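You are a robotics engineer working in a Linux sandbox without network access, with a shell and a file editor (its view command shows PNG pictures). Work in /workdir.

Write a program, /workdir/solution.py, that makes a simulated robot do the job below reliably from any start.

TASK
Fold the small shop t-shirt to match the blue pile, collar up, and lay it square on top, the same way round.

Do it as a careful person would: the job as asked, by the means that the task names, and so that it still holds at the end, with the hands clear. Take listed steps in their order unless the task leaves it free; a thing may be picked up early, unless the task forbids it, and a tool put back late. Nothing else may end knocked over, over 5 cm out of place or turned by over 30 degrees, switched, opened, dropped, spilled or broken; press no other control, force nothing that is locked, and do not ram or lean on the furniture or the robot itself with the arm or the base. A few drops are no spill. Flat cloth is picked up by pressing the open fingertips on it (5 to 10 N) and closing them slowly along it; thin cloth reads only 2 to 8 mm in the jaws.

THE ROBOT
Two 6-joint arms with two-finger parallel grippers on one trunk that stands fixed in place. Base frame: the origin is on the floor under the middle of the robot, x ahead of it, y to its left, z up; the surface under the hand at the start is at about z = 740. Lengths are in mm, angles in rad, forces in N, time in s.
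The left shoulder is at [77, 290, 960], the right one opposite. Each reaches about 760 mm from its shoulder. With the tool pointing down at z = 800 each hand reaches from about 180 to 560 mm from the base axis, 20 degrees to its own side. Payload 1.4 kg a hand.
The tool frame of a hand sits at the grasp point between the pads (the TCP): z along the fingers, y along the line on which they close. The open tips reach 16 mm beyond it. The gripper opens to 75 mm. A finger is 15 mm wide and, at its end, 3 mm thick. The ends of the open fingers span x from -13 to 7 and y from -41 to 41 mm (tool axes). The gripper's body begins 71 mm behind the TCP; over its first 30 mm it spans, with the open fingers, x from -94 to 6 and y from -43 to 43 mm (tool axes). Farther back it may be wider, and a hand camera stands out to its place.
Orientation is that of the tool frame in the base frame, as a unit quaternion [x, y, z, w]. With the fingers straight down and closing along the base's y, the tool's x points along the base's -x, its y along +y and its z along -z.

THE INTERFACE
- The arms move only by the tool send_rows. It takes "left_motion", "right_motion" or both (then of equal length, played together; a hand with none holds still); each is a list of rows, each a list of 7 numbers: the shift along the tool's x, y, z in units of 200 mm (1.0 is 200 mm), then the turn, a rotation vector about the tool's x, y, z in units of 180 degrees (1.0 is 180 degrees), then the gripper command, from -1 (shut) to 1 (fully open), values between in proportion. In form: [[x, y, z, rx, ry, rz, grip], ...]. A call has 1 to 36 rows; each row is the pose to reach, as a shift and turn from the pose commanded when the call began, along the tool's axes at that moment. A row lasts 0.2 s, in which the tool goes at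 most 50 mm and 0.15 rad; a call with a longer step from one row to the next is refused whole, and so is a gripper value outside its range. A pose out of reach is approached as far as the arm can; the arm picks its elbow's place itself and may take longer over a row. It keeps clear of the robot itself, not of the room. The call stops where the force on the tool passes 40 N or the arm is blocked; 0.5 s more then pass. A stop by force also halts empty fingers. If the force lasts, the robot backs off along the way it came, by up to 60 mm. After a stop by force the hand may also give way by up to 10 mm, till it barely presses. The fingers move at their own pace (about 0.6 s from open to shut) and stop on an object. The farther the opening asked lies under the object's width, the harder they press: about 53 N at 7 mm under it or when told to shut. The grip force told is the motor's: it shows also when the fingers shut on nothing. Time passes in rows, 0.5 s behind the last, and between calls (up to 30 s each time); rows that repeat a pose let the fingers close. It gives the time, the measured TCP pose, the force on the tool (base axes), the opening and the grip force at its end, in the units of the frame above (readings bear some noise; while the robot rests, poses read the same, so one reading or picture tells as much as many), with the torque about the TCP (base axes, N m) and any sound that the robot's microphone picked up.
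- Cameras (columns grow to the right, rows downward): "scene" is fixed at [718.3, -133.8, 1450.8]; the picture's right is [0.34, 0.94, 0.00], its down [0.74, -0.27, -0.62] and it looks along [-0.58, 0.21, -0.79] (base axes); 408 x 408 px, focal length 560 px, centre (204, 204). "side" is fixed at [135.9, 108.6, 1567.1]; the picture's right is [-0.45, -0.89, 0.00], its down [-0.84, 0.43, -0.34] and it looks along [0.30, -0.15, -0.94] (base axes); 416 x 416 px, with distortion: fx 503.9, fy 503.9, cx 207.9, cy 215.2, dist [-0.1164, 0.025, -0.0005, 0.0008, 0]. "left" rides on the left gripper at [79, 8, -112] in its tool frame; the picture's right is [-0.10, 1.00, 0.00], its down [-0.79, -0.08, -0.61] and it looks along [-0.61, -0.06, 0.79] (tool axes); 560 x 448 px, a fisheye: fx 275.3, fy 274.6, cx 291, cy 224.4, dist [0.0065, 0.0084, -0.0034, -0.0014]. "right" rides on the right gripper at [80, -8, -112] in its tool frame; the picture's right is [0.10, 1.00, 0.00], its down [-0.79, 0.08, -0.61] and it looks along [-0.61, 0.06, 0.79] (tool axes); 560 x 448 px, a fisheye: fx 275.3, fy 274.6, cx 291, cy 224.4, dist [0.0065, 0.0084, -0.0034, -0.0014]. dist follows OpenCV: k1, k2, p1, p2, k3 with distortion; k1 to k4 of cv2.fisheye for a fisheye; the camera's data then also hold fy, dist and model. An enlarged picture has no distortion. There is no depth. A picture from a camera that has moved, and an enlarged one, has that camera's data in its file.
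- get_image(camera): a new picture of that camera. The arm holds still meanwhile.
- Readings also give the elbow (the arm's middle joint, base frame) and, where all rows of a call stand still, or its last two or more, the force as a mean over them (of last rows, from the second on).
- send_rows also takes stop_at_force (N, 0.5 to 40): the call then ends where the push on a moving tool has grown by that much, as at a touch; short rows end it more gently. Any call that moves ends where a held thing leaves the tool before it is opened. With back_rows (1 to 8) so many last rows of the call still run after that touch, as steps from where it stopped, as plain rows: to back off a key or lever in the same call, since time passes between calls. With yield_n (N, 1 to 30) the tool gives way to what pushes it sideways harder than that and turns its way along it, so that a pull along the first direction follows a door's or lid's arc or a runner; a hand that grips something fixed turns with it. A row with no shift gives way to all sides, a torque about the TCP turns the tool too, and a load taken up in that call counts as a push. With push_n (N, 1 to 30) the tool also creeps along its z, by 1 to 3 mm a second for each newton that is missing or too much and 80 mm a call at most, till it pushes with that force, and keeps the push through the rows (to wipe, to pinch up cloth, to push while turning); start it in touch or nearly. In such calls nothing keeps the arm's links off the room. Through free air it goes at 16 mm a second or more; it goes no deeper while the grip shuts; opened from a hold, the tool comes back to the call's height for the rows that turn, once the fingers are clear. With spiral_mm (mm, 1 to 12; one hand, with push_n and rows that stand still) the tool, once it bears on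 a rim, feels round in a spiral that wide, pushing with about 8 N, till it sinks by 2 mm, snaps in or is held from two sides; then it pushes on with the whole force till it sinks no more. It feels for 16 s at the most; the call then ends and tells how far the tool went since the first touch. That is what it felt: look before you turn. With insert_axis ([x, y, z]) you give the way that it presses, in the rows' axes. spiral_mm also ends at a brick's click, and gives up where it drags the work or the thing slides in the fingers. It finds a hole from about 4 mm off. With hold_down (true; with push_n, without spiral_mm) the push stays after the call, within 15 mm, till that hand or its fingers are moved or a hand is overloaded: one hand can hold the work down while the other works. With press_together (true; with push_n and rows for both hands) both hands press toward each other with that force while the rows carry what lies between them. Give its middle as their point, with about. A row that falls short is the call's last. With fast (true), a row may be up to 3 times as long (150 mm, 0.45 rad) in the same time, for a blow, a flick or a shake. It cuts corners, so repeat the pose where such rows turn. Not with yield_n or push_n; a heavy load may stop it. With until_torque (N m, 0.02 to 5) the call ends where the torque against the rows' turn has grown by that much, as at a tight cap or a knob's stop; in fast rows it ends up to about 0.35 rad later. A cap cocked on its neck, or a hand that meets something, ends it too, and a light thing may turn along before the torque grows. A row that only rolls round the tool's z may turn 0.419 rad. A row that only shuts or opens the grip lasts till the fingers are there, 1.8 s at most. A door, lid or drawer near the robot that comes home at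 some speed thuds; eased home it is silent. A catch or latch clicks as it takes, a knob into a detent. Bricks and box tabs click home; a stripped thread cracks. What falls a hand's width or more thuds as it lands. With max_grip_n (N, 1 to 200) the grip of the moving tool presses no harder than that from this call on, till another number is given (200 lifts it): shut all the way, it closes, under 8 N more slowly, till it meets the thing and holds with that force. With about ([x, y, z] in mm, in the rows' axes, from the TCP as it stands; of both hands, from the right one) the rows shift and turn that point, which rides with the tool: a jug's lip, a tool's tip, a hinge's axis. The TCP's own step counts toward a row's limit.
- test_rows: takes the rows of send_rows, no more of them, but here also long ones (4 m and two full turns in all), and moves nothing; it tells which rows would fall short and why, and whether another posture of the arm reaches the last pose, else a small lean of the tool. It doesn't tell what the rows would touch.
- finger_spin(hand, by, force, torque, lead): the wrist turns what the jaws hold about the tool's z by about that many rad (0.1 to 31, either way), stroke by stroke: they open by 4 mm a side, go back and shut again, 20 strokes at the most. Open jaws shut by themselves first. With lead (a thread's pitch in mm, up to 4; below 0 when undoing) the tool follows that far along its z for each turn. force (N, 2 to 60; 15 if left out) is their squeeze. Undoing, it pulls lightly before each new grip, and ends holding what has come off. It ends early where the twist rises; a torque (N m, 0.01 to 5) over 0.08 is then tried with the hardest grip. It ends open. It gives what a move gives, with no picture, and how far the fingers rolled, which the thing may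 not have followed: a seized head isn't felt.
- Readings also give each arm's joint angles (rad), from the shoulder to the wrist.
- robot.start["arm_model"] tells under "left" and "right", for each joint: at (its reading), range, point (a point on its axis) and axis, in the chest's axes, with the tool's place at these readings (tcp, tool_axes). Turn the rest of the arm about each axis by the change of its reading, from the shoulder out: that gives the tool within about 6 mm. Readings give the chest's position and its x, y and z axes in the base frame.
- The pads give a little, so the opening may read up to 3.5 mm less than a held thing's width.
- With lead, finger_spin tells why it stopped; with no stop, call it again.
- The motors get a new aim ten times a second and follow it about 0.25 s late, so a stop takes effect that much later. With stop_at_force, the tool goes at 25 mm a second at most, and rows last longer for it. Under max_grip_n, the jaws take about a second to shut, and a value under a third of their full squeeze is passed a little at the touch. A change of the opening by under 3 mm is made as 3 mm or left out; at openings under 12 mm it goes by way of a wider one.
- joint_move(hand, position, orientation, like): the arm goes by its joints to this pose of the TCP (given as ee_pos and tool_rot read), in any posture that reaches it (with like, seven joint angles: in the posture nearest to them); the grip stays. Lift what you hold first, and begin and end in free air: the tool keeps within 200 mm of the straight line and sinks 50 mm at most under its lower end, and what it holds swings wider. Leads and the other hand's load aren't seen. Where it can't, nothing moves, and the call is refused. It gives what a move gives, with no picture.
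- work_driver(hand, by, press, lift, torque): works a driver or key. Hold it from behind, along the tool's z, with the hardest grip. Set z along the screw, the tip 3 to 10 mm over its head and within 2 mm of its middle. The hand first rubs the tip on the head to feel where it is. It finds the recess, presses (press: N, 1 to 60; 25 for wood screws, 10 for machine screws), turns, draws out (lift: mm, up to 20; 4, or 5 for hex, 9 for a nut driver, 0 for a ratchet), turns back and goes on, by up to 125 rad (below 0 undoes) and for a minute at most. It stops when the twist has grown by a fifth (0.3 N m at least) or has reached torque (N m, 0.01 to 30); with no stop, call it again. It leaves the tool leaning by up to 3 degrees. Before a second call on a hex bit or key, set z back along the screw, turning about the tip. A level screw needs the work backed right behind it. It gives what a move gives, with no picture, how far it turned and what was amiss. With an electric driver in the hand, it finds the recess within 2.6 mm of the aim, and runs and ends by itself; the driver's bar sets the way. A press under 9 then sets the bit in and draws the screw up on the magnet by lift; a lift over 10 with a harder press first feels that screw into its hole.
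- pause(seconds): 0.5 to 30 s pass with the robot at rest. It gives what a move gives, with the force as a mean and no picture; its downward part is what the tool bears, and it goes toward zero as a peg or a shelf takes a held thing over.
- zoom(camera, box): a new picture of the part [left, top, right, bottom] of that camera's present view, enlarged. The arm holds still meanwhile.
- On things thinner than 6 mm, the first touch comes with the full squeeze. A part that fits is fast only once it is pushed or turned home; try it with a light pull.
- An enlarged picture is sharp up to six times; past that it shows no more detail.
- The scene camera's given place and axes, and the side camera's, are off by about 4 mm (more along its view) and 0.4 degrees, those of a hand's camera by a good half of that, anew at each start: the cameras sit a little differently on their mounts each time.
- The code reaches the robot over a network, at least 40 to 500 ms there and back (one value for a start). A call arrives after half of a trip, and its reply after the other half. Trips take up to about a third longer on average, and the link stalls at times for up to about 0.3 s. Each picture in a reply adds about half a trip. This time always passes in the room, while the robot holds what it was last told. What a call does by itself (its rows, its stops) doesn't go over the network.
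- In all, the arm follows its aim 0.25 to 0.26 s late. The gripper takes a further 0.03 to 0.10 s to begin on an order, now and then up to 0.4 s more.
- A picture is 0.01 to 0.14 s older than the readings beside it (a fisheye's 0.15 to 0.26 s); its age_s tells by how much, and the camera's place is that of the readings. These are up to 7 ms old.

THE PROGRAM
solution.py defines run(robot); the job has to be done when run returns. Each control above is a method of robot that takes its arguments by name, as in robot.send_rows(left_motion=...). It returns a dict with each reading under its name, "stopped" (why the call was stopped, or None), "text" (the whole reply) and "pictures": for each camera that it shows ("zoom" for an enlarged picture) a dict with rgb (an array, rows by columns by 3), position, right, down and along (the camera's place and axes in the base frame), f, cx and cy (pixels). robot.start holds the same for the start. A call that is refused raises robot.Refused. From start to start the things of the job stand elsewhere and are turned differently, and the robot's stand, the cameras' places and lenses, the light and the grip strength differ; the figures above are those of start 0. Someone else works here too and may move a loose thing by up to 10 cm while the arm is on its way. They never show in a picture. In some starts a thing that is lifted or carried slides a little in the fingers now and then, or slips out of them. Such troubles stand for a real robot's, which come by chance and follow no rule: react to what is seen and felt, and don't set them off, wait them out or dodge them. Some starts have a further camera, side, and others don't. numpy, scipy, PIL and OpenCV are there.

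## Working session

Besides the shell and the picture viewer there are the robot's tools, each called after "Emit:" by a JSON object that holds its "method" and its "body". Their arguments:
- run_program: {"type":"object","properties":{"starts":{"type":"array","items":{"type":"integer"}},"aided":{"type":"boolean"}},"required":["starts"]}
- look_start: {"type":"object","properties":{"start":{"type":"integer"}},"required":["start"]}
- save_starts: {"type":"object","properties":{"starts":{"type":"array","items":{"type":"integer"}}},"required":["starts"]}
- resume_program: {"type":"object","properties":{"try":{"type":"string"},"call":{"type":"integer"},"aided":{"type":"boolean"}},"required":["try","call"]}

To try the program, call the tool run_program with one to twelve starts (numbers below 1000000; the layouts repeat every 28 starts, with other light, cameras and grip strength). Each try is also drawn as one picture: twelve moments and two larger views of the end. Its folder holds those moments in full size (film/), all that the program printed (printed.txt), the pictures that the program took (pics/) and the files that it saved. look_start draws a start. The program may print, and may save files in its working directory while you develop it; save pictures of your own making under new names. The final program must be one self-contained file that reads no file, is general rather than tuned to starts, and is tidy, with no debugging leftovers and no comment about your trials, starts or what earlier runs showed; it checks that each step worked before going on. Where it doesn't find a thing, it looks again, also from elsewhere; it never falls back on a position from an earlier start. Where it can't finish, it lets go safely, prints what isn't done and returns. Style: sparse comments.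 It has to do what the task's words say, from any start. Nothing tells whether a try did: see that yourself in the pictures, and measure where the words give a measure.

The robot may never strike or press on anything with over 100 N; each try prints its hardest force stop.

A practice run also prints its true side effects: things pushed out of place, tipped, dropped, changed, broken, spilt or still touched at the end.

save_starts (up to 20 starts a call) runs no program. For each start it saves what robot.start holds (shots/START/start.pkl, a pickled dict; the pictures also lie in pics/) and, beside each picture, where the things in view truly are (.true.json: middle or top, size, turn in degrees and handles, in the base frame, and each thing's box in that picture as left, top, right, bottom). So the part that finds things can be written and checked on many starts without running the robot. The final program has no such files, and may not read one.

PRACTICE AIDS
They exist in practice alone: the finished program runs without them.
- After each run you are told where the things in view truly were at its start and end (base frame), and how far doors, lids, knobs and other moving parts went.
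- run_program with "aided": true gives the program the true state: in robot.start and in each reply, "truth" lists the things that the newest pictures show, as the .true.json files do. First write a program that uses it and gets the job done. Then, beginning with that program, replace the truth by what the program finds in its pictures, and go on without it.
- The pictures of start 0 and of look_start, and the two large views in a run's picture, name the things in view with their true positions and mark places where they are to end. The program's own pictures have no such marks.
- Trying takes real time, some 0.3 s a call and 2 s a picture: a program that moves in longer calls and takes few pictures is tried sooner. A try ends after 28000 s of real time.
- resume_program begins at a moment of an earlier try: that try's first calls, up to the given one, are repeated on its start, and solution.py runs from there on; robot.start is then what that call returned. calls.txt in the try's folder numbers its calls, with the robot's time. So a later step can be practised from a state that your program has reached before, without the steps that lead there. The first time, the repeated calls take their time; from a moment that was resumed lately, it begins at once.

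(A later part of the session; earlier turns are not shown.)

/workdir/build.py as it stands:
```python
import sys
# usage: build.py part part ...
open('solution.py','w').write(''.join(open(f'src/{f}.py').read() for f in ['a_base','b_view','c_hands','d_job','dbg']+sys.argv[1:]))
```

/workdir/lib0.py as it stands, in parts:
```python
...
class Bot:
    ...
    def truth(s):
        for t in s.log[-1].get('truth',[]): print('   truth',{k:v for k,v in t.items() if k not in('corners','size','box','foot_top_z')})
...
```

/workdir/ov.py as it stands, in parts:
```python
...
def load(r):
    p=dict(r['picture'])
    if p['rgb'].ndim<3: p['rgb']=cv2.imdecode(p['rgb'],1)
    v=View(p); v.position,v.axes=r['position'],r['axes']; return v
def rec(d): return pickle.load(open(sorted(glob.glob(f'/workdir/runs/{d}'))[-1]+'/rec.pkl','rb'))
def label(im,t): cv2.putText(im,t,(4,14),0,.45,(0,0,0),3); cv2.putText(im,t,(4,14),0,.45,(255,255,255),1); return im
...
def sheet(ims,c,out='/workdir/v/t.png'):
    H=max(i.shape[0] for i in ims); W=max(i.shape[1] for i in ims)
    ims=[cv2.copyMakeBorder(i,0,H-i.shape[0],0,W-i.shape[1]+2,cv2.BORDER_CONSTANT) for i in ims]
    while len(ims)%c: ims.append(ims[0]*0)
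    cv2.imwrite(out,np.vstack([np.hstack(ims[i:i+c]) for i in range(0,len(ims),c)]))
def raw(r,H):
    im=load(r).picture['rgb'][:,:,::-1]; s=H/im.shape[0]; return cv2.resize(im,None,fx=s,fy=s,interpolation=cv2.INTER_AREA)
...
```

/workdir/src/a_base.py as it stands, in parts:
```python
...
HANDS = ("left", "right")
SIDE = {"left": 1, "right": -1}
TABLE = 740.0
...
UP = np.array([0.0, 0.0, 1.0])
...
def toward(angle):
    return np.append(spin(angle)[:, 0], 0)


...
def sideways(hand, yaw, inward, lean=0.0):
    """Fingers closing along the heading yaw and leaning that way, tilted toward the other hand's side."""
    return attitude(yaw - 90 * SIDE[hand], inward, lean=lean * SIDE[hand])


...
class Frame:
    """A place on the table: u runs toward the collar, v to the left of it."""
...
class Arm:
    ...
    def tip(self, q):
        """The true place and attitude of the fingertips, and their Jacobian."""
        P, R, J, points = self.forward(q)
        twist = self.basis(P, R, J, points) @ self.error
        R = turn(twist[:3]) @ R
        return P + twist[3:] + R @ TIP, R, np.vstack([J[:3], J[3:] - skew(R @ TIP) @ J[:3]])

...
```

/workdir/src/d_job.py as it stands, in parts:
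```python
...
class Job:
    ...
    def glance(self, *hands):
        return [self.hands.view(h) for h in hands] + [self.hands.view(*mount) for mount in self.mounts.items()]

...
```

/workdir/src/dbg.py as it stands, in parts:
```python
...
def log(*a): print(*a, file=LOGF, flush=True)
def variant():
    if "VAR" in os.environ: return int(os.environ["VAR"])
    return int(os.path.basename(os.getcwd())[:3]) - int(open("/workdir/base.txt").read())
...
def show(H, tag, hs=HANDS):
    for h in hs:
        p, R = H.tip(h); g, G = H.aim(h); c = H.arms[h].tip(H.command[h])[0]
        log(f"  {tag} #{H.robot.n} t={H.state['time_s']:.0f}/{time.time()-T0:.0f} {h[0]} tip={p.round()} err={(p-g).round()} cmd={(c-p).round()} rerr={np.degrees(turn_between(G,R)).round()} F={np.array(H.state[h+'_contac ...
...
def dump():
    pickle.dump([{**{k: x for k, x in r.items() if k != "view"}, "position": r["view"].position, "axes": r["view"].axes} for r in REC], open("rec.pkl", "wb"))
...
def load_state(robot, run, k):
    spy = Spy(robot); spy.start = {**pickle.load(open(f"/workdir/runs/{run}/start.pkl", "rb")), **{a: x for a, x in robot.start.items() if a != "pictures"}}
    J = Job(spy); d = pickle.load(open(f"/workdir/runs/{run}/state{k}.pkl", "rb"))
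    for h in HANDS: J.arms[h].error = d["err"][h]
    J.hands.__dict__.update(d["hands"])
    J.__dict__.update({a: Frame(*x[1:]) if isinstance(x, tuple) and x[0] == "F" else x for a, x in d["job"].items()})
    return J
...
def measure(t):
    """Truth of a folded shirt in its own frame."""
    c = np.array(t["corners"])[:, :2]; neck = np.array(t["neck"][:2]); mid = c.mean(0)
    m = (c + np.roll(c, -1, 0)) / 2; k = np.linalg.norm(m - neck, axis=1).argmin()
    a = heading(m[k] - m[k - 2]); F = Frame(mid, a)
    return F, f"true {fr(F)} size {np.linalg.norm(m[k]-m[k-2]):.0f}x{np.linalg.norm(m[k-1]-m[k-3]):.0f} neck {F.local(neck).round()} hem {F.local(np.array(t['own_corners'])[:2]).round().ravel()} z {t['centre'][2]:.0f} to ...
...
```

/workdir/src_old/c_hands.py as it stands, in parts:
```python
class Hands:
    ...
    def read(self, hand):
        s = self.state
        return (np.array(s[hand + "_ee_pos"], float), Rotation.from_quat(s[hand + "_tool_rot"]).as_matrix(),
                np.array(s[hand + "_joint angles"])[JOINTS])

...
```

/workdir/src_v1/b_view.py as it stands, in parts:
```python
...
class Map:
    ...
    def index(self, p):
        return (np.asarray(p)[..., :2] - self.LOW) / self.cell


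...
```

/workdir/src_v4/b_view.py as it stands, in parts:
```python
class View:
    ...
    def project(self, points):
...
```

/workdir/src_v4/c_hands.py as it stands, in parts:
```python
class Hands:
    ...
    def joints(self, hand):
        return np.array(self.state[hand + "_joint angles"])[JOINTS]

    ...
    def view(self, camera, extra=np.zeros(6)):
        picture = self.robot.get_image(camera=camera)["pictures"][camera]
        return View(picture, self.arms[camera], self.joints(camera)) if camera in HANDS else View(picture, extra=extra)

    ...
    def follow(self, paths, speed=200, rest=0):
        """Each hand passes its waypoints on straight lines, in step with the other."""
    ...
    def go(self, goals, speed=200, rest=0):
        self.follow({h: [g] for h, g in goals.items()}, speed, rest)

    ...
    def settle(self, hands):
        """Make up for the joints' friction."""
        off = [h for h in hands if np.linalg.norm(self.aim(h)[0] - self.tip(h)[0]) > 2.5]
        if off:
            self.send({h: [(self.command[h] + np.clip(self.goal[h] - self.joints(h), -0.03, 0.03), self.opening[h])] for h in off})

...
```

View /workdir/v/t.png

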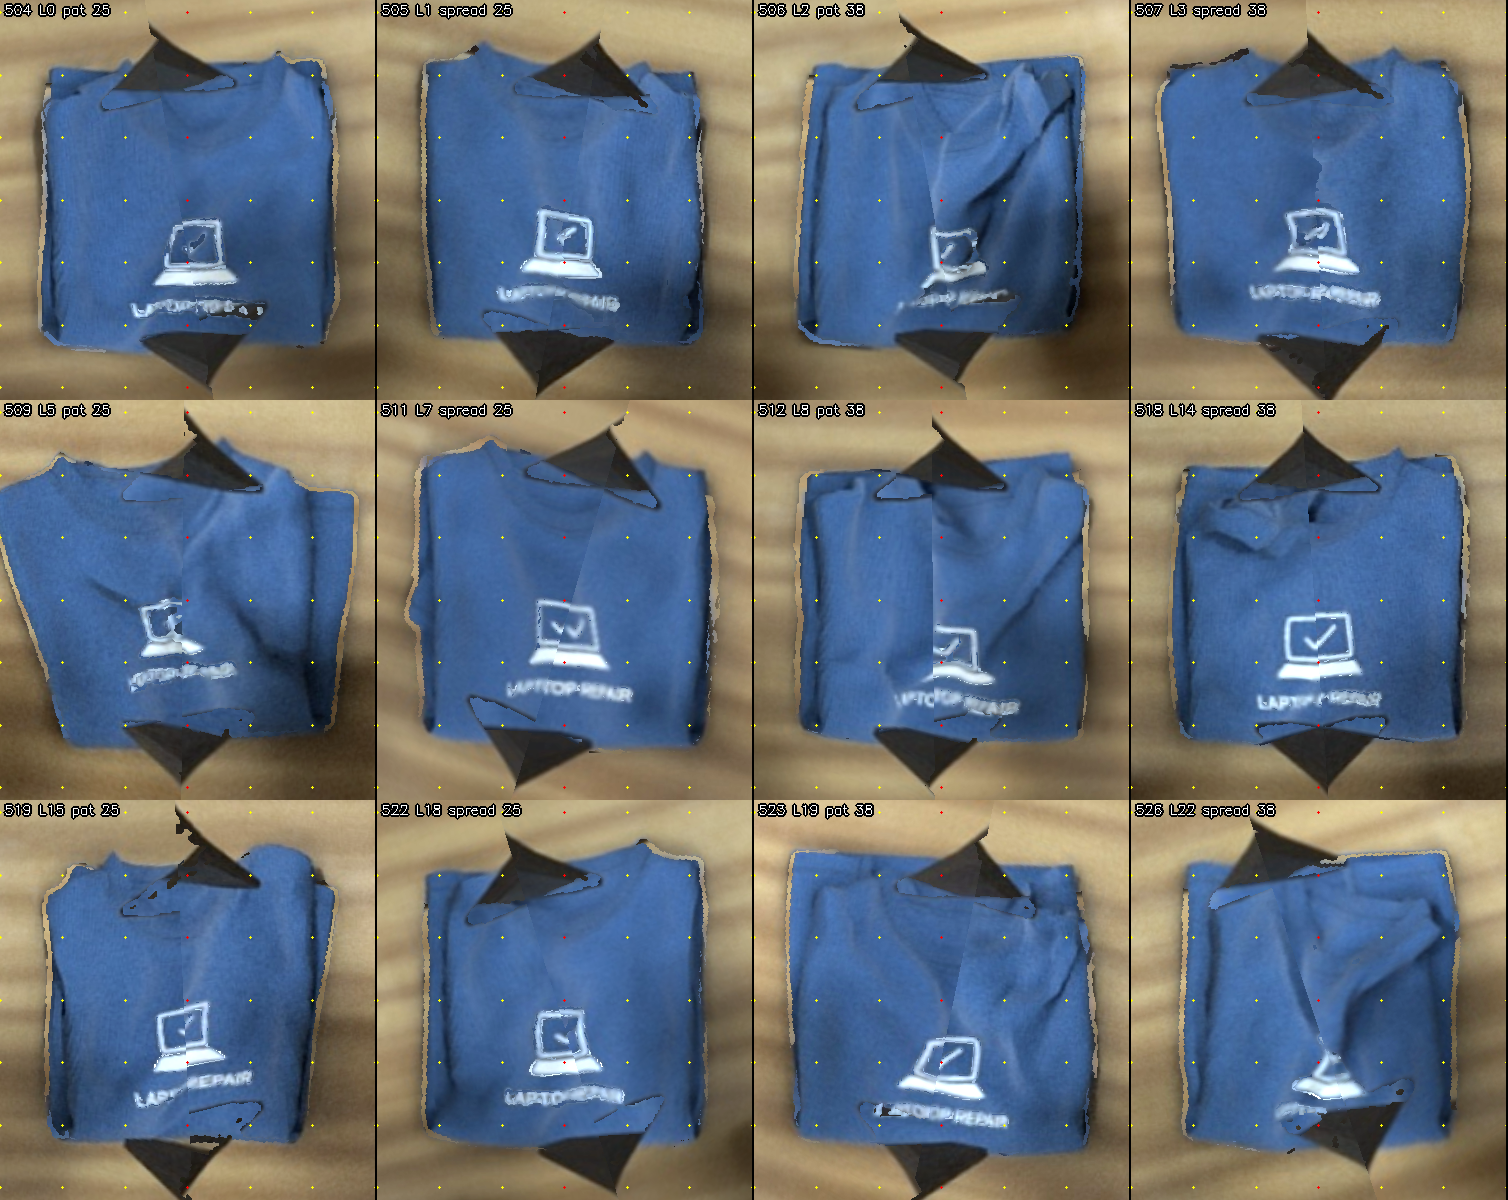

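```bash
cd /workdir && sed -n '100,116p' runs/043_start509/calls.txt | cut -c1-150; cat > src/g2.py <<'E'

def run(robot):
    J = load_state(robot, "043_start509", 6); H = J.hands
    H.command = {h: H.joints(h) for h in HANDS}; H.goal = dict(H.command); H.opening = dict.fromkeys(HANDS, 0)
    F = Frame(J.packet.origin if J.packet else (294, 49), 7.5)
    def snap(tag):
        TAG[0] = tag; J.glance(*HANDS); show(H, tag); t = H.robot.truth.get("shirt"); log("   ", measure(t)[1])
    p0 = {h: H.tip(h) for h in HANDS}
    def move(du, dz, w, speed=120): H.go({h: (p + du * toward(F.angle) + dz * UP, R, w) for h, (p, R) in p0.items()}, speed)
    snap("held")
    move(0, 0, 30); snap("open")
    move(-55, 2, 30); snap("swept")
    move(-62, 92, 30); snap("up")
    dump()
E
python3 build.py g2
```

```text
100 165.3 s send_rows
101 169.5 s send_rows
102 169.6 s get_image
103 169.9 s get_image
104 170.2 s get_image
105 170.4 s get_image
106 173.3 s send_rows
107 173.5 s get_image
108 173.7 s get_image
109 174.0 s get_image
110 174.2 s get_image
111 176.9 s send_rows
112 184.2 s send_rows
113 190.0 s send_rows
114 190.1 s get_image
115 195.6 s send_rows
116 195.7 s get_image
```

Emit:
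{"method": "resume_program", "body": {"try": "043_start509", "call": 111, "aided": true}}

```text
start 509: the program ran to its end; ended at 191 s after 19 calls; force stops 0; side effects: st shirt is still touched; picture: runs/044_start509/film.png
truly, at the start (base frame, mm): small shop t-shirt middle [461.0, 80.0, 742.0], its own corners (two of the hem, then the upper outer ends) [[216.0, -122.0, 742.0], [188.0, 241.0, 743.0], [566.0, 363.0, 743.0], [609.0, -184.0, 743.0]], the middle of its top edge [684.0, 98.0, 742.0], 100% lying open; folded blue t-shirt middle [371.0, -360.0, 771.0], turned -81.0 degrees; folded blue t-shirt middle [382.0, -348.0, 750.0], turned -84.0 degrees
truly, at the end (base frame, mm): small shop t-shirt middle [394.0, 62.0, 763.0], its own corners (two of the hem, then the upper outer ends) [[305.0, 9.0, 753.0], [299.0, 73.0, 755.0], [384.0, 31.0, 745.0], [362.0, 68.0, 750.0]], the middle of its top edge [322.0, 65.0, 817.0], 25% lying open; folded blue t-shirt middle [371.0, -360.0, 771.0], turned -81.0 degrees; folded blue t-shirt middle [382.0, -348.0, 750.0], turned -84.0 degrees
```

```bash
cd /workdir; cut -c1-170 runs/044_start509/log.txt; python3 - <<'E'
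from ov import *
ims=[]
R=rec('044_start509')
for r in R:
    if r['cam'] in HANDS: im=raw(r,330)
    else:
        v=load(r); x,y=v.project(np.array([[400,60,770.]])); x,y=int(x[0]),int(y[0]); im=cv2.resize(v.picture['rgb'][max(y-88,0):y+88,max(x-110,0):x+110,::-1],(412,330),interpolation=cv2.INTER_CUBIC)
    ims.append(label(np.uint8(np.clip(im*(105/np.median(im)),0,255)),f"{r['tag']} {r['cam']}"))
sheet(ims,len(R)//4)
E
```

```text
  held #4 t=177/506 l tip=[348. 126. 767.] err=[0. 0. 0.] cmd=[0. 0. 0.] rerr=[0. 0. 0.] F=[2. 0. 3.] w=3.4
  held #4 t=177/506 r tip=[357. -14. 757.] err=[0. 0. 0.] cmd=[0. 0. 0.] rerr=[0. 0. 0.] F=[3. 2. 0.] w=3.4
    true (406,64)@-170.8 size 219x209 neck [ 27. -13.] hem [108.  38. 102. -29.] z 752 top 791
  open #9 t=184/546 l tip=[346. 127. 766.] err=[-1.  1. -2.] cmd=[ 1. -1.  2.] rerr=[0. 0. 0.] F=[0. 0. 3.] w=30.5
  open #9 t=184/546 r tip=[357. -14. 756.] err=[-0.  1. -0.] cmd=[ 0. -1.  0.] rerr=[ 0. -0. -0.] F=[ 2.  1. -0.] w=30.2
    true (409,64)@98.9 size 210x219 neck [14. 16.] hem [-40. 107.  28. 104.] z 753 top 794
  swept #14 t=187/572 l tip=[285. 119. 759.] err=[ -9.   0. -10.] cmd=[ 9. -0. 10.] rerr=[ 1.  3. -0.] F=[ 4. -0. -2.] w=30.5
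  swept #14 t=187/572 r tip=[303. -21. 756.] err=[ 0.  1. -3.] cmd=[-0. -1.  3.] rerr=[-1.  0. -0.] F=[ 4.  2. -2.] w=30.2
    true (401,64)@-169.1 size 216x205 neck [ 70. -23.] hem [105.  36.  99. -28.] z 753 top 788
  up #19 t=190/593 l tip=[281. 117. 845.] err=[ -5.  -1. -14.] cmd=[ 5.  1. 14.] rerr=[1. 1. 0.] F=[-1.  1. -2.] w=30.5
  up #19 t=190/593 r tip=[296. -22. 841.] err=[-0.  0. -7.] cmd=[ 0. -0.  7.] rerr=[ 0. -1. -0.] F=[-0.  0. -3.] w=30.2
    true (396,62)@-169.8 size 205x203 neck [ 71. -16.] hem [ 99.  36.  93. -28.] z 763 top 857
```

View /workdir/v/t.png

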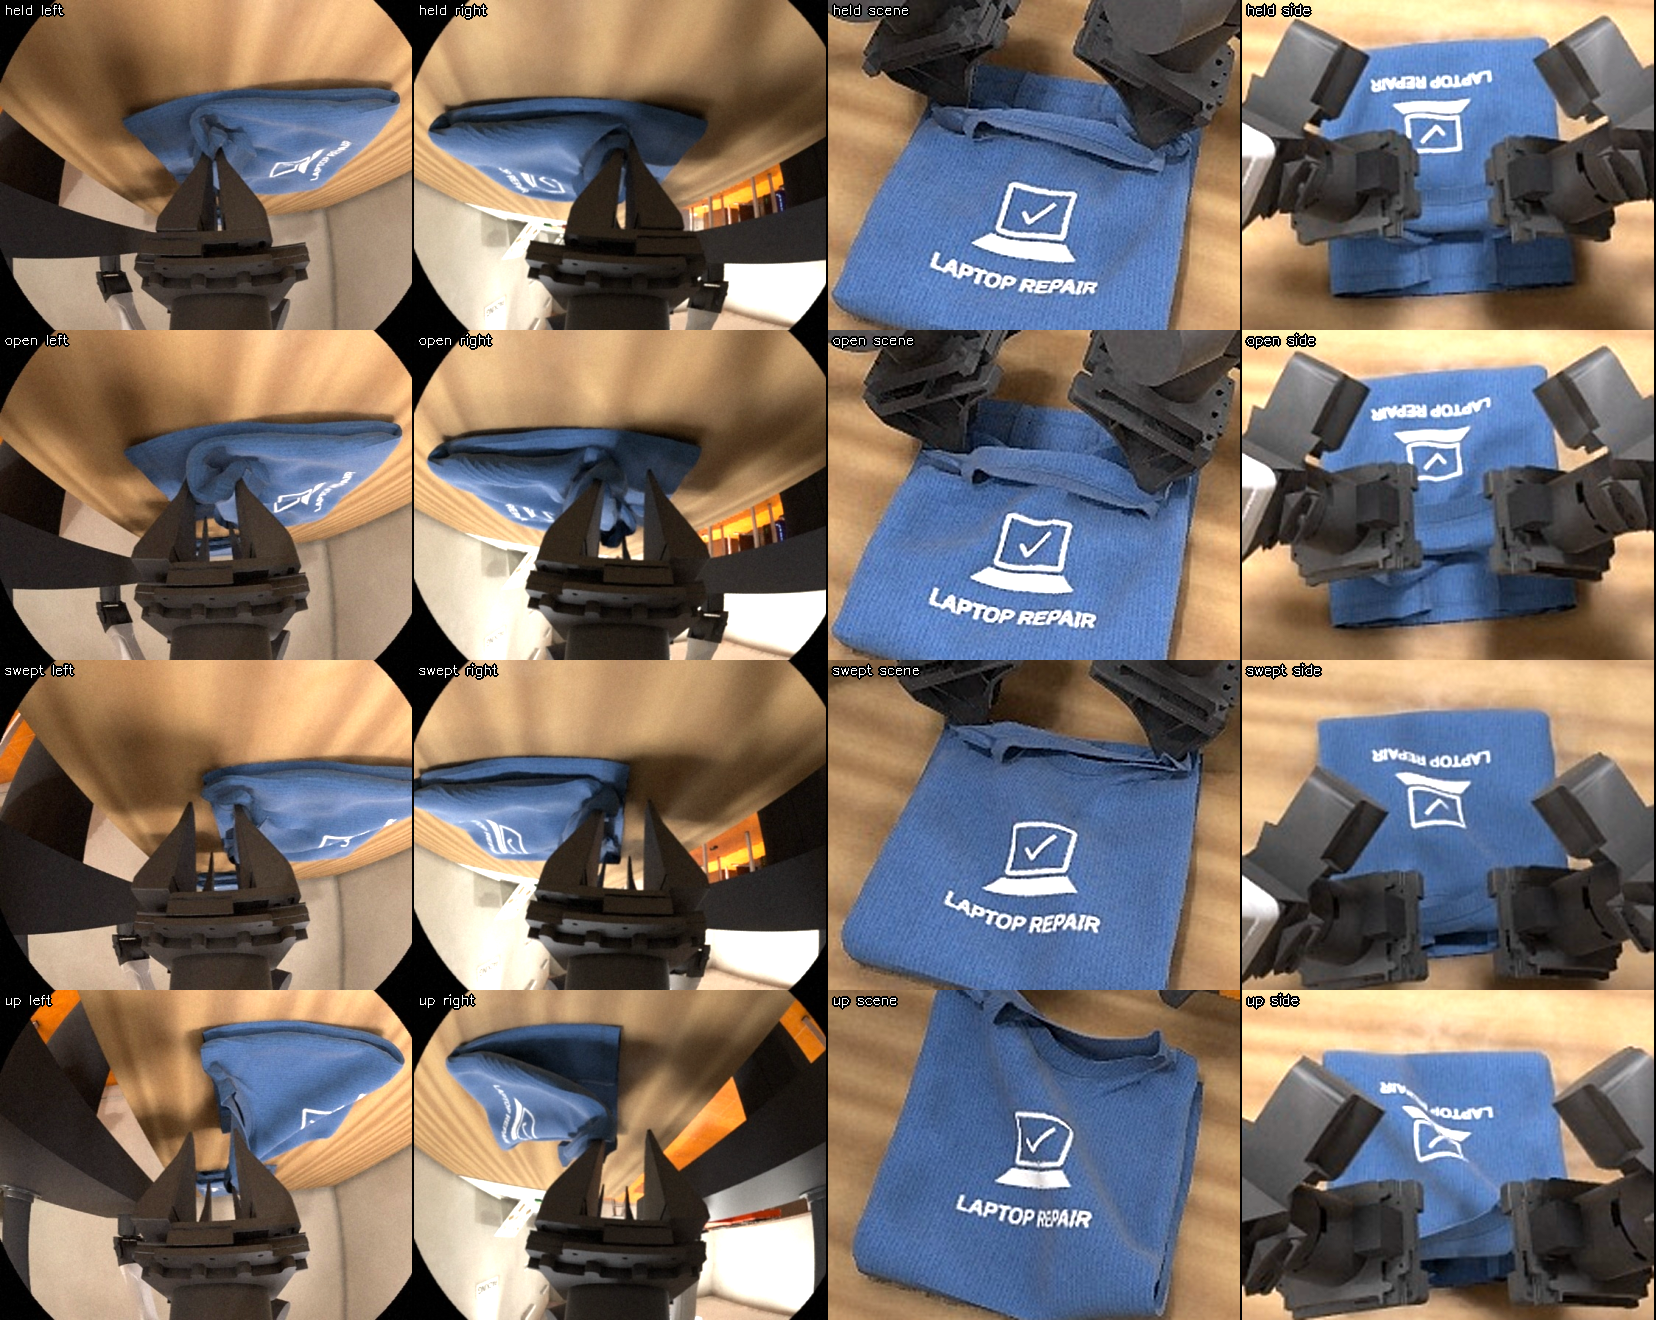

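```bash
cd /workdir && echo 45 > base.txt && cat > src/g2.py <<'E'

def run(robot):
    J = load_state(robot, "043_start509", 6); H = J.hands
    H.command = {h: H.joints(h) for h in HANDS}; H.goal = dict(H.command); H.opening = dict.fromkeys(HANDS, 0)
    F = Frame((294, 49), 7.5)
    def snap(tag):
        TAG[0] = tag; H.view("left"); H.view("scene"); show(H, tag); t = H.robot.truth.get("shirt"); log("   ", measure(t)[1])
    def both(u, z, lean, *w): return {h: (F(u, 71 * SIDE[h], TABLE + z), sideways(h, F.angle, 30, lean), *w) for h in HANDS}
    def path(*points): return {h: [p[h] for p in points] for h in HANDS}
    way = [((30, 48, 0), (-5, 45, -5), (-45, 32, -10)), ((10, 22, 0), (-20, 24, -5), (-45, 26, -10)), ((35, 65, 0), (-5, 65, -5), (-45, 50, -10))][variant() % 3]
    H.follow(path(both(55, 18, 0, 24), both(*way[0]), both(*way[1])), 120); snap("mid")
    H.follow(path(both(*way[2])), 120); snap("swept")
    H.follow(path(both(-45, 110, -10)), 120); snap("up")
    dump()
E
python3 build.py g2
```

```text
(no output)
```

Emit:
{"method": "resume_program", "body": {"try": "043_start509", "call": 111, "aided": true}}

```text
start 509: the program ran to its end; ended at 183 s after 9 calls; force stops 0; side effects: st shirt is still touched; picture: runs/045_start509/film.png
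truly, at the start (base frame, mm): small shop t-shirt middle [461.0, 80.0, 742.0], its own corners (two of the hem, then the upper outer ends) [[216.0, -122.0, 742.0], [188.0, 241.0, 743.0], [566.0, 363.0, 743.0], [609.0, -184.0, 743.0]], the middle of its top edge [684.0, 98.0, 742.0], 100% lying open; folded blue t-shirt middle [371.0, -360.0, 771.0], turned -81.0 degrees; folded blue t-shirt middle [382.0, -348.0, 750.0], turned -84.0 degrees
truly, at the end (base frame, mm): small shop t-shirt middle [380.0, 55.0, 765.0], its own corners (two of the hem, then the upper outer ends) [[308.0, 9.0, 752.0], [301.0, 77.0, 755.0], [374.0, 34.0, 745.0], [344.0, 50.0, 754.0]], the middle of its top edge [306.0, 60.0, 817.0], 24% lying open; folded blue t-shirt middle [371.0, -360.0, 771.0], turned -81.0 degrees; folded blue t-shirt middle [382.0, -348.0, 750.0], turned -84.0 degrees
```

Emit:
{"method": "resume_program", "body": {"try": "043_start509", "call": 111, "aided": true}}

```text
start 509: the program ran to its end; ended at 183 s after 9 calls; force stops 0; side effects: st shirt is still touched; picture: runs/046_start509/film.png
truly, at the start (base frame, mm): small shop t-shirt middle [461.0, 80.0, 742.0], its own corners (two of the hem, then the upper outer ends) [[216.0, -122.0, 742.0], [188.0, 241.0, 743.0], [566.0, 363.0, 743.0], [609.0, -184.0, 743.0]], the middle of its top edge [684.0, 98.0, 742.0], 100% lying open; folded blue t-shirt middle [371.0, -360.0, 771.0], turned -81.0 degrees; folded blue t-shirt middle [382.0, -348.0, 750.0], turned -84.0 degrees
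truly, at the end (base frame, mm): small shop t-shirt middle [358.0, 58.0, 764.0], its own corners (two of the hem, then the upper outer ends) [[279.0, -4.0, 752.0], [266.0, 61.0, 755.0], [339.0, 28.0, 745.0], [327.0, 60.0, 750.0]], the middle of its top edge [281.0, 59.0, 814.0], 25% lying open; folded blue t-shirt middle [371.0, -360.0, 771.0], turned -81.0 degrees; folded blue t-shirt middle [382.0, -348.0, 750.0], turned -84.0 degrees
```

Emit:
{"method": "resume_program", "body": {"try": "043_start509", "call": 111, "aided": true}}

```text
start 509: the program ran to its end; ended at 183 s after 9 calls; force stops 0; side effects: none; picture: runs/047_start509/film.png
truly, at the start (base frame, mm): small shop t-shirt middle [461.0, 80.0, 742.0], its own corners (two of the hem, then the upper outer ends) [[216.0, -122.0, 742.0], [188.0, 241.0, 743.0], [566.0, 363.0, 743.0], [609.0, -184.0, 743.0]], the middle of its top edge [684.0, 98.0, 742.0], 100% lying open; folded blue t-shirt middle [371.0, -360.0, 771.0], turned -81.0 degrees; folded blue t-shirt middle [382.0, -348.0, 750.0], turned -84.0 degrees
truly, at the end (base frame, mm): small shop t-shirt middle [414.0, 67.0, 753.0], its own corners (two of the hem, then the upper outer ends) [[309.0, 8.0, 752.0], [302.0, 76.0, 754.0], [388.0, 31.0, 746.0], [403.0, 95.0, 753.0]], the middle of its top edge [373.0, 80.0, 774.0], 27% lying open; folded blue t-shirt middle [371.0, -360.0, 771.0], turned -81.0 degrees; folded blue t-shirt middle [382.0, -348.0, 750.0], turned -84.0 degrees
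```

```bash
cd /workdir; grep -h true runs/04[567]_start509/log.txt | cut -c1-170; cat > snaps.py <<'E'
from ov import *
ims=[]
for d in sys.argv[2:]:
  R=rec(d)
  for r in R:
    if r['cam'] in HANDS: im=cv2.resize(load(r).picture['rgb'][60:300,140:440,::-1],(275,220),interpolation=cv2.INTER_AREA)
    else:
        v=load(r); x,y=v.project(np.array([[380,60,770.]])); x,y=int(x[0]),int(y[0]); im=cv2.resize(v.picture['rgb'][max(y-88,0):y+88,max(x-110,0):x+110,::-1],(275,220),interpolation=cv2.INTER_CUBIC)
    ims.append(label(np.uint8(np.clip(im*(105/np.median(im)),0,255)),f"{d[:3]} {r['tag']} {r['cam']}"))
sheet(ims,int(sys.argv[1]))
E
python3 snaps.py 6 045* 2>/dev/null; python3 snaps.py 6 045_start509 046_start509 047_start509
```

```text
    true (405,63)@-171.0 size 212x209 neck [ 64. -19.] hem [104.  39. 100. -30.] z 754 top 810
    true (384,66)@-175.2 size 211x194 neck [ 82. -10.] hem [ 80.  51.  82. -18.] z 756 top 803
    true (377,58)@-172.6 size 202x191 neck [ 68. -10.] hem [ 75.  40.  73. -28.] z 765 top 852
    true (378,62)@-165.1 size 218x206 neck [ 56. -24.] hem [105.  37. 101. -28.] z 753 top 789
    true (368,60)@-164.5 size 213x206 neck [ 70. -30.] hem [103.  38.  98. -28.] z 753 top 789
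    true (360,57)@-164.9 size 204x201 neck [ 77. -23.] hem [ 94.  38.  90. -28.] z 764 top 854
    true (408,64)@-170.4 size 219x210 neck [ 32. -21.] hem [107.  39. 103. -29.] z 753 top 802
    true (408,64)@-170.4 size 219x210 neck [ 32. -21.] hem [107.  39. 103. -29.] z 753 top 802
    true (408,64)@-170.4 size 219x210 neck [ 32. -21.] hem [107.  39. 103. -29.] z 753 top 802
```

View /workdir/v/t.png

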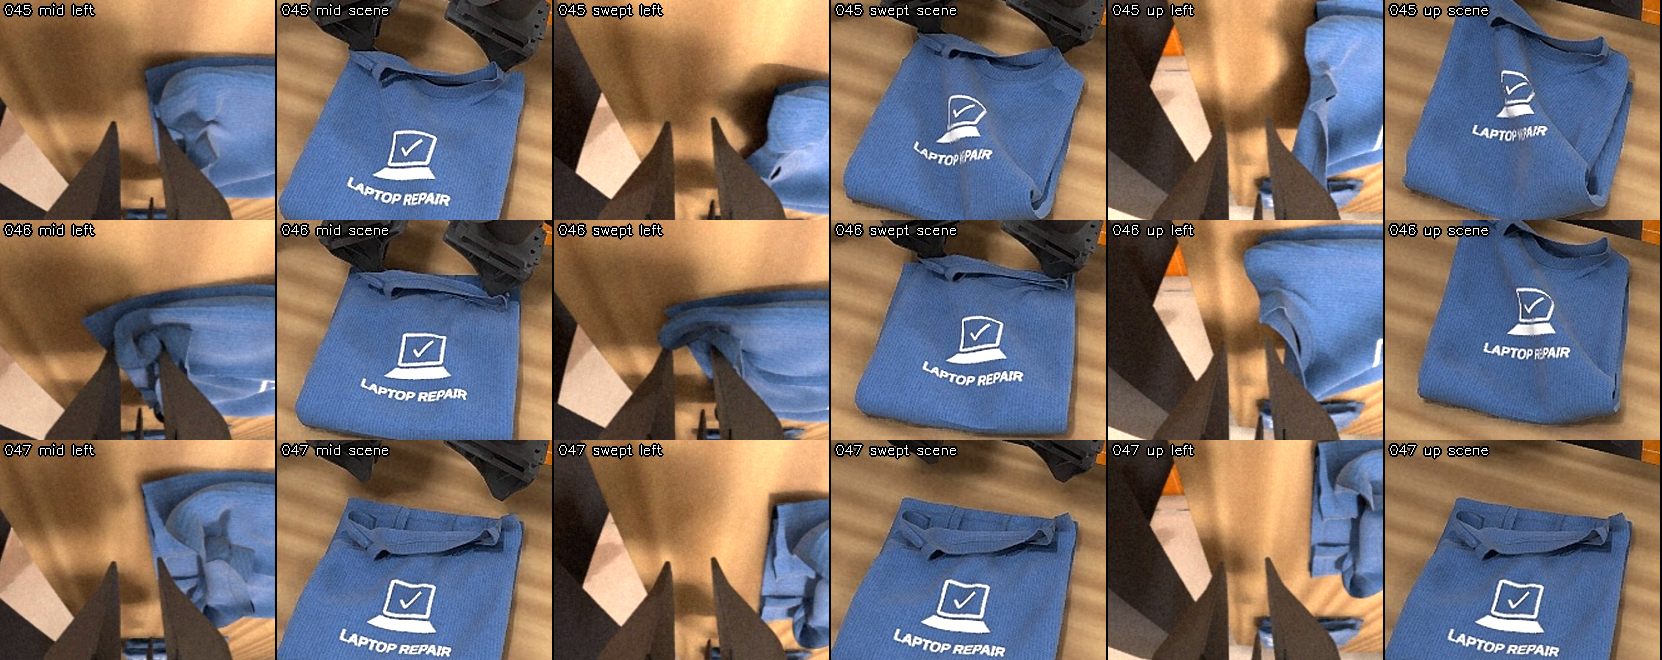

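```bash
cd /workdir && echo 48 > base.txt && python3 - <<'E'
s=open('src/g2.py').read()
a=s.index("    def both("); 
s=s[:a]+'''    def both(u, out, z, lean, *w): return {h: (F(u, (71 + out) * SIDE[h], TABLE + z), sideways(h, F.angle, 30, lean), *w) for h in HANDS}
    def path(*points): return {h: [p[h] for p in points] for h in HANDS}
    way = [[(55, 0, 18, 0, 30), (30, 14, 24, 0), (-5, 32, 28, -5), (-35, 50, 32, -10)],
           [(55, 0, 18, 0, 30), (55, 16, 40, 0), (5, 16, 38, -5), (-40, 35, 36, -10)],
           [(55, 0, 18, 0, 30), (55, 25, 75, 0), (125, 12, 70, 0, 0), (125, 12, 30, 10), (20, 14, 30, 10), (-25, 35, 32, 0)]][variant() % 3]
    H.follow(path(*[both(*p) for p in way[:-1]]), 120); snap("mid")
    H.follow(path(both(*way[-1])), 120); snap("swept")
    H.follow(path(both(way[-1][0], 70, 110, -10)), 120); snap("up")
    dump()
'''
open('src/g2.py','w').write(s)
E
python3 build.py g2
```

```text
(no output)
```

Emit:
{"method": "resume_program", "body": {"try": "043_start509", "call": 111, "aided": true}}

```text
start 509: the program ran to its end; ended at 183 s after 9 calls; force stops 0; side effects: st shirt is still touched; picture: runs/048_start509/film.png
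truly, at the start (base frame, mm): small shop t-shirt middle [461.0, 80.0, 742.0], its own corners (two of the hem, then the upper outer ends) [[216.0, -122.0, 742.0], [188.0, 241.0, 743.0], [566.0, 363.0, 743.0], [609.0, -184.0, 743.0]], the middle of its top edge [684.0, 98.0, 742.0], 100% lying open; folded blue t-shirt middle [371.0, -360.0, 771.0], turned -81.0 degrees; folded blue t-shirt middle [382.0, -348.0, 750.0], turned -84.0 degrees
truly, at the end (base frame, mm): small shop t-shirt middle [376.0, 32.0, 767.0], its own corners (two of the hem, then the upper outer ends) [[306.0, 6.0, 752.0], [300.0, 76.0, 753.0], [381.0, 26.0, 746.0], [336.0, -4.0, 752.0]], the middle of its top edge [314.0, 0.0, 825.0], 26% lying open; folded blue t-shirt middle [371.0, -360.0, 771.0], turned -81.0 degrees; folded blue t-shirt middle [382.0, -348.0, 750.0], turned -84.0 degrees
```

Emit:
{"method": "resume_program", "body": {"try": "043_start509", "call": 111, "aided": true}}

```text
start 509: the program ran to its end; ended at 183 s after 9 calls; force stops 0; side effects: none; picture: runs/049_start509/film.png
truly, at the start (base frame, mm): small shop t-shirt middle [461.0, 80.0, 742.0], its own corners (two of the hem, then the upper outer ends) [[216.0, -122.0, 742.0], [188.0, 241.0, 743.0], [566.0, 363.0, 743.0], [609.0, -184.0, 743.0]], the middle of its top edge [684.0, 98.0, 742.0], 100% lying open; folded blue t-shirt middle [371.0, -360.0, 771.0], turned -81.0 degrees; folded blue t-shirt middle [382.0, -348.0, 750.0], turned -84.0 degrees
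truly, at the end (base frame, mm): small shop t-shirt middle [384.0, 40.0, 754.0], its own corners (two of the hem, then the upper outer ends) [[307.0, 7.0, 749.0], [301.0, 76.0, 753.0], [379.0, 25.0, 747.0], [344.0, 24.0, 746.0]], the middle of its top edge [253.0, 6.0, 742.0], 31% lying open; folded blue t-shirt middle [371.0, -360.0, 771.0], turned -81.0 degrees; folded blue t-shirt middle [382.0, -348.0, 750.0], turned -84.0 degrees
```

Emit:
{"method": "resume_program", "body": {"try": "043_start509", "call": 111, "aided": true}}

```text
start 509: the program ran to its end; ended at 186 s after 9 calls; force stops 0; side effects: none; picture: runs/050_start509/film.png
truly, at the start (base frame, mm): small shop t-shirt middle [461.0, 80.0, 742.0], its own corners (two of the hem, then the upper outer ends) [[216.0, -122.0, 742.0], [188.0, 241.0, 743.0], [566.0, 363.0, 743.0], [609.0, -184.0, 743.0]], the middle of its top edge [684.0, 98.0, 742.0], 100% lying open; folded blue t-shirt middle [371.0, -360.0, 771.0], turned -81.0 degrees; folded blue t-shirt middle [382.0, -348.0, 750.0], turned -84.0 degrees
truly, at the end (base frame, mm): small shop t-shirt middle [385.0, 69.0, 753.0], its own corners (two of the hem, then the upper outer ends) [[302.0, -1.0, 750.0], [283.0, 60.0, 751.0], [377.0, 32.0, 745.0], [371.0, 97.0, 753.0]], the middle of its top edge [282.0, 44.0, 748.0], 27% lying open; folded blue t-shirt middle [371.0, -360.0, 771.0], turned -81.0 degrees; folded blue t-shirt middle [382.0, -348.0, 750.0], turned -84.0 degrees
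```

```bash
cd /workdir; grep -h true runs/0{48,49,50}_start509/log.txt | cut -c1-170; python3 snaps.py 6 048_start509 049_start509 050_start509
```

```text
    true (403,62)@-172.5 size 207x211 neck [85. -4.] hem [101.  41. 100. -27.] z 754 top 802
    true (388,52)@-170.0 size 202x210 neck [86.  7.] hem [ 87.  29.  82. -39.] z 756 top 807
    true (373,42)@-166.7 size 182x228 neck [68. 27.] hem [ 73.  19.  63. -50.] z 767 top 855
    true (408,64)@-170.8 size 218x210 neck [ 74. -10.] hem [107.  39. 102. -29.] z 753 top 811
    true (392,56)@-169.8 size 205x210 neck [101.  -2.] hem [ 91.  32.  85. -37.] z 756 top 813
    true (376,43)@-165.3 size 197x231 neck [129.   4.] hem [ 76.  17.  64. -51.] z 754 top 813
    true (378,68)@-159.1 size 220x203 neck [ 99. -12.] hem [ 96.  37.  92. -27.] z 753 top 782
    true (379,68)@-159.0 size 220x204 neck [ 99. -13.] hem [ 96.  36.  92. -27.] z 753 top 782
    true (379,68)@-159.0 size 220x204 neck [ 99. -13.] hem [ 96.  36.  92. -27.] z 753 top 782
```

View /workdir/v/t.png

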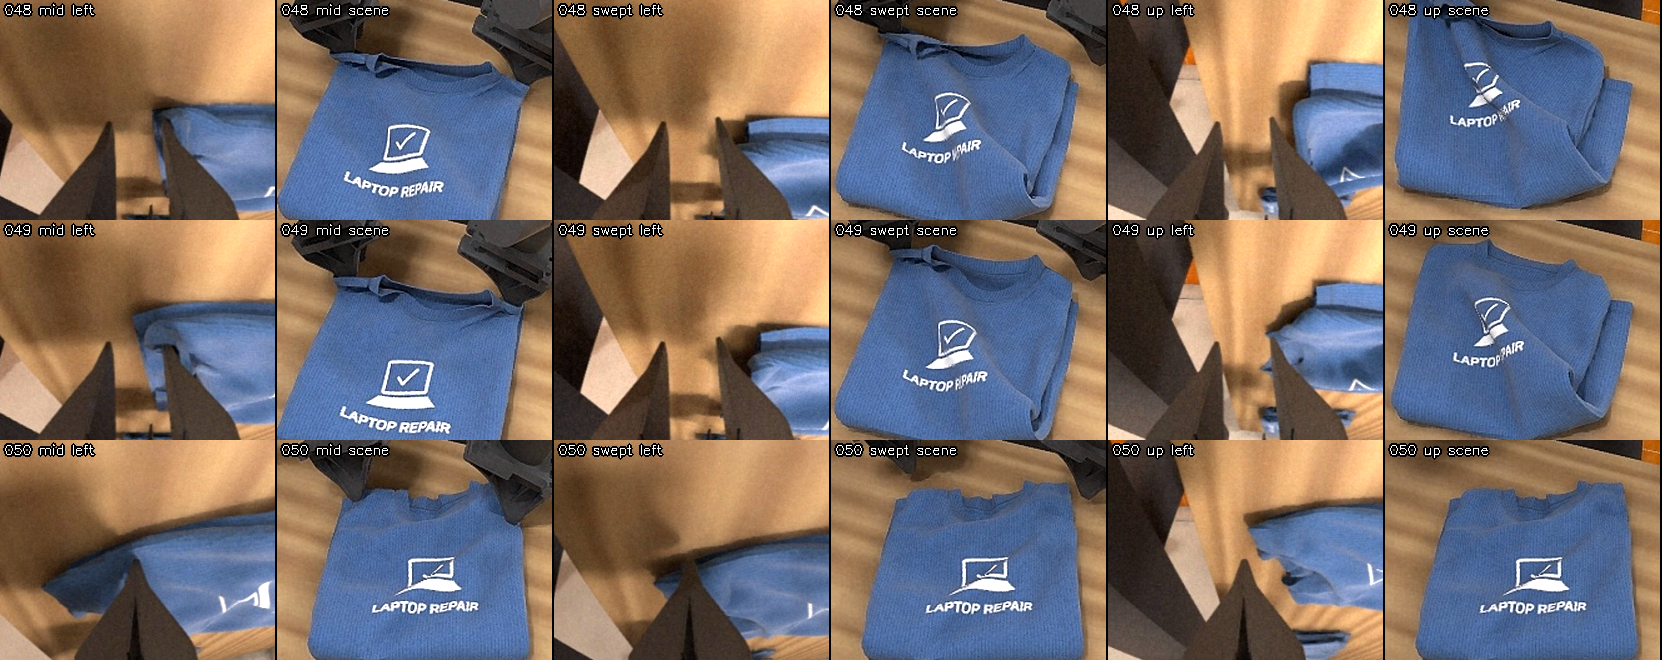

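```bash
cd /workdir && echo 51 > base.txt && python3 - <<'E'
s=open('src/g2.py').read()
a=s.index("    way = [["); 
s=s[:a]+'''    z, lean, out = [(38, 10, 5), (46, 10, 5), (36, -5, 0)][variant() % 3]
    H.follow(path(both(55, 0, 18, 0, 30), both(55, 28, 75, 0), both(115, out, 75, lean, 0), both(115, out, z, lean)), 120); H.settle(HANDS); snap("mid")
    H.follow(path(both(20, out, z, lean), both(-15, out + 10, z + 3, 0)), 120); snap("swept")
    H.follow(path(both(-15, 50, 110, -10)), 120); snap("up")
    dump()
'''
open('src/g2.py','w').write(s)
E
python3 build.py g2
```

```text
(no output)
```

Emit:
{"method": "resume_program", "body": {"try": "043_start509", "call": 111, "aided": true}}

```text
start 509: the program ran to its end; ended at 187 s after 10 calls; force stops 0; side effects: none; picture: runs/051_start509/film.png
truly, at the start (base frame, mm): small shop t-shirt middle [461.0, 80.0, 742.0], its own corners (two of the hem, then the upper outer ends) [[216.0, -122.0, 742.0], [188.0, 241.0, 743.0], [566.0, 363.0, 743.0], [609.0, -184.0, 743.0]], the middle of its top edge [684.0, 98.0, 742.0], 100% lying open; folded blue t-shirt middle [371.0, -360.0, 771.0], turned -81.0 degrees; folded blue t-shirt middle [382.0, -348.0, 750.0], turned -84.0 degrees
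truly, at the end (base frame, mm): small shop t-shirt middle [403.0, 65.0, 752.0], its own corners (two of the hem, then the upper outer ends) [[307.0, 10.0, 751.0], [300.0, 76.0, 752.0], [385.0, 30.0, 746.0], [399.0, 95.0, 753.0]], the middle of its top edge [288.0, 67.0, 756.0], 28% lying open; folded blue t-shirt middle [371.0, -360.0, 771.0], turned -81.0 degrees; folded blue t-shirt middle [382.0, -348.0, 750.0], turned -84.0 degrees
```

Emit:
{"method": "resume_program", "body": {"try": "043_start509", "call": 111, "aided": true}}

```text
start 509: the program ran to its end; ended at 186 s after 10 calls; force stops 0; side effects: none; picture: runs/052_start509/film.png
truly, at the start (base frame, mm): small shop t-shirt middle [461.0, 80.0, 742.0], its own corners (two of the hem, then the upper outer ends) [[216.0, -122.0, 742.0], [188.0, 241.0, 743.0], [566.0, 363.0, 743.0], [609.0, -184.0, 743.0]], the middle of its top edge [684.0, 98.0, 742.0], 100% lying open; folded blue t-shirt middle [371.0, -360.0, 771.0], turned -81.0 degrees; folded blue t-shirt middle [382.0, -348.0, 750.0], turned -84.0 degrees
truly, at the end (base frame, mm): small shop t-shirt middle [412.0, 66.0, 752.0], its own corners (two of the hem, then the upper outer ends) [[309.0, 9.0, 750.0], [301.0, 76.0, 753.0], [388.0, 31.0, 745.0], [403.0, 95.0, 753.0]], the middle of its top edge [298.0, 57.0, 755.0], 28% lying open; folded blue t-shirt middle [371.0, -360.0, 771.0], turned -81.0 degrees; folded blue t-shirt middle [382.0, -348.0, 750.0], turned -84.0 degrees
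```

Emit:
{"method": "resume_program", "body": {"try": "043_start509", "call": 111, "aided": true}}

```text
start 509: the program ran to its end; ended at 187 s after 10 calls; force stops 0; side effects: none; picture: runs/053_start509/film.png
truly, at the start (base frame, mm): small shop t-shirt middle [461.0, 80.0, 742.0], its own corners (two of the hem, then the upper outer ends) [[216.0, -122.0, 742.0], [188.0, 241.0, 743.0], [566.0, 363.0, 743.0], [609.0, -184.0, 743.0]], the middle of its top edge [684.0, 98.0, 742.0], 100% lying open; folded blue t-shirt middle [371.0, -360.0, 771.0], turned -81.0 degrees; folded blue t-shirt middle [382.0, -348.0, 750.0], turned -84.0 degrees
truly, at the end (base frame, mm): small shop t-shirt middle [405.0, 65.0, 752.0], its own corners (two of the hem, then the upper outer ends) [[307.0, 9.0, 751.0], [300.0, 75.0, 751.0], [388.0, 31.0, 745.0], [398.0, 95.0, 753.0]], the middle of its top edge [291.0, 57.0, 748.0], 28% lying open; folded blue t-shirt middle [371.0, -360.0, 771.0], turned -81.0 degrees; folded blue t-shirt middle [382.0, -348.0, 750.0], turned -84.0 degrees
```

```bash
cd /workdir; grep -hE 'true|mid|swept' runs/0{51,52,53}_start509/log.txt | cut -c1-110; python3 snaps.py 6 051_start509 052_start509 053_start509
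```

```text
  mid #4 t=180/40 l tip=[398. 139. 776.] err=[-0. -1. -2.] cmd=[8. 1. 7.] rerr=[0. 0. 0.] F=[ 1. -1.  1.] w=0.
  mid #4 t=180/40 r tip=[417. -12. 778.] err=[-1. -1. -0.] cmd=[ 3.  2. -8.] rerr=[-0. -0.  0.] F=[-1. -2.  2.
    true (408,64)@-170.4 size 220x210 neck [ 39. -21.] hem [107.  39. 103. -29.] z 753 top 806
  swept #7 t=183/51 l tip=[260. 134. 770.] err=[ -7.   2. -11.] cmd=[ 7. -2. 11.] rerr=[2. 2. 1.] F=[ 1. -1. -
  swept #7 t=183/51 r tip=[292. -38. 776.] err=[ 1.  0. -5.] cmd=[-1. -0.  5.] rerr=[-1. -1. -1.] F=[ 2.  2. -
    true (399,63)@-173.5 size 208x215 neck [110. -16.] hem [ 97.  43.  97. -24.] z 752 top 776
    true (399,63)@-173.5 size 208x215 neck [110. -16.] hem [ 97.  43.  97. -24.] z 752 top 776
  mid #4 t=180/41 l tip=[398. 139. 783.] err=[-0. -0. -3.] cmd=[10. -1.  9.] rerr=[ 0. -0.  0.] F=[-0. -0.  1.
  mid #4 t=180/41 r tip=[421. -10. 788.] err=[3. 2. 2.] cmd=[ -2.  -0. -12.] rerr=[ 0. -1. -0.] F=[0. 1. 2.] w
    true (408,64)@-170.6 size 219x210 neck [ 27. -20.] hem [107.  38. 104. -29.] z 753 top 799
  swept #7 t=184/50 l tip=[260. 133. 780.] err=[-7.  0. -9.] cmd=[ 7. -0.  9.] rerr=[2. 2. 1.] F=[ 0. -2. -2.]
  swept #7 t=184/50 r tip=[290. -39. 784.] err=[-1. -1. -5.] cmd=[1. 1. 5.] rerr=[-1. -1. -1.] F=[ 1.  1. -1.]
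    true (408,64)@-170.5 size 219x210 neck [110. -11.] hem [107.  38. 104. -29.] z 752 top 775
    true (408,64)@-170.5 size 219x210 neck [110. -11.] hem [107.  38. 104. -29.] z 752 top 775
  mid #4 t=180/38 l tip=[398. 137. 771.] err=[-1.  3. -5.] cmd=[ 9. -4. 12.] rerr=[0. 0. 0.] F=[-0. -1.  0.] w
  mid #4 t=180/38 r tip=[420.  -5. 779.] err=[2. 2. 3.] cmd=[ -2.  -1. -12.] rerr=[ 0. -1. -0.] F=[1. 0. 2.] w
    true (409,64)@-170.3 size 219x210 neck [ 34. -21.] hem [107.  38. 103. -30.] z 753 top 801
  swept #7 t=183/48 l tip=[256. 129. 768.] err=[-12.   1. -11.] cmd=[12. -1. 11.] rerr=[ 1.  3. -0.] F=[ 4. -1
  swept #7 t=183/48 r tip=[286. -36. 776.] err=[-3. -3. -3.] cmd=[3. 3. 3.] rerr=[-1.  1.  0.] F=[ 4.  2. -2.]
    true (400,66)@-170.2 size 217x208 neck [109. -10.] hem [102.  40.  97. -26.] z 752 top 777
    true (400,66)@-170.2 size 217x208 neck [109. -10.] hem [102.  40.  97. -26.] z 752 top 777
```

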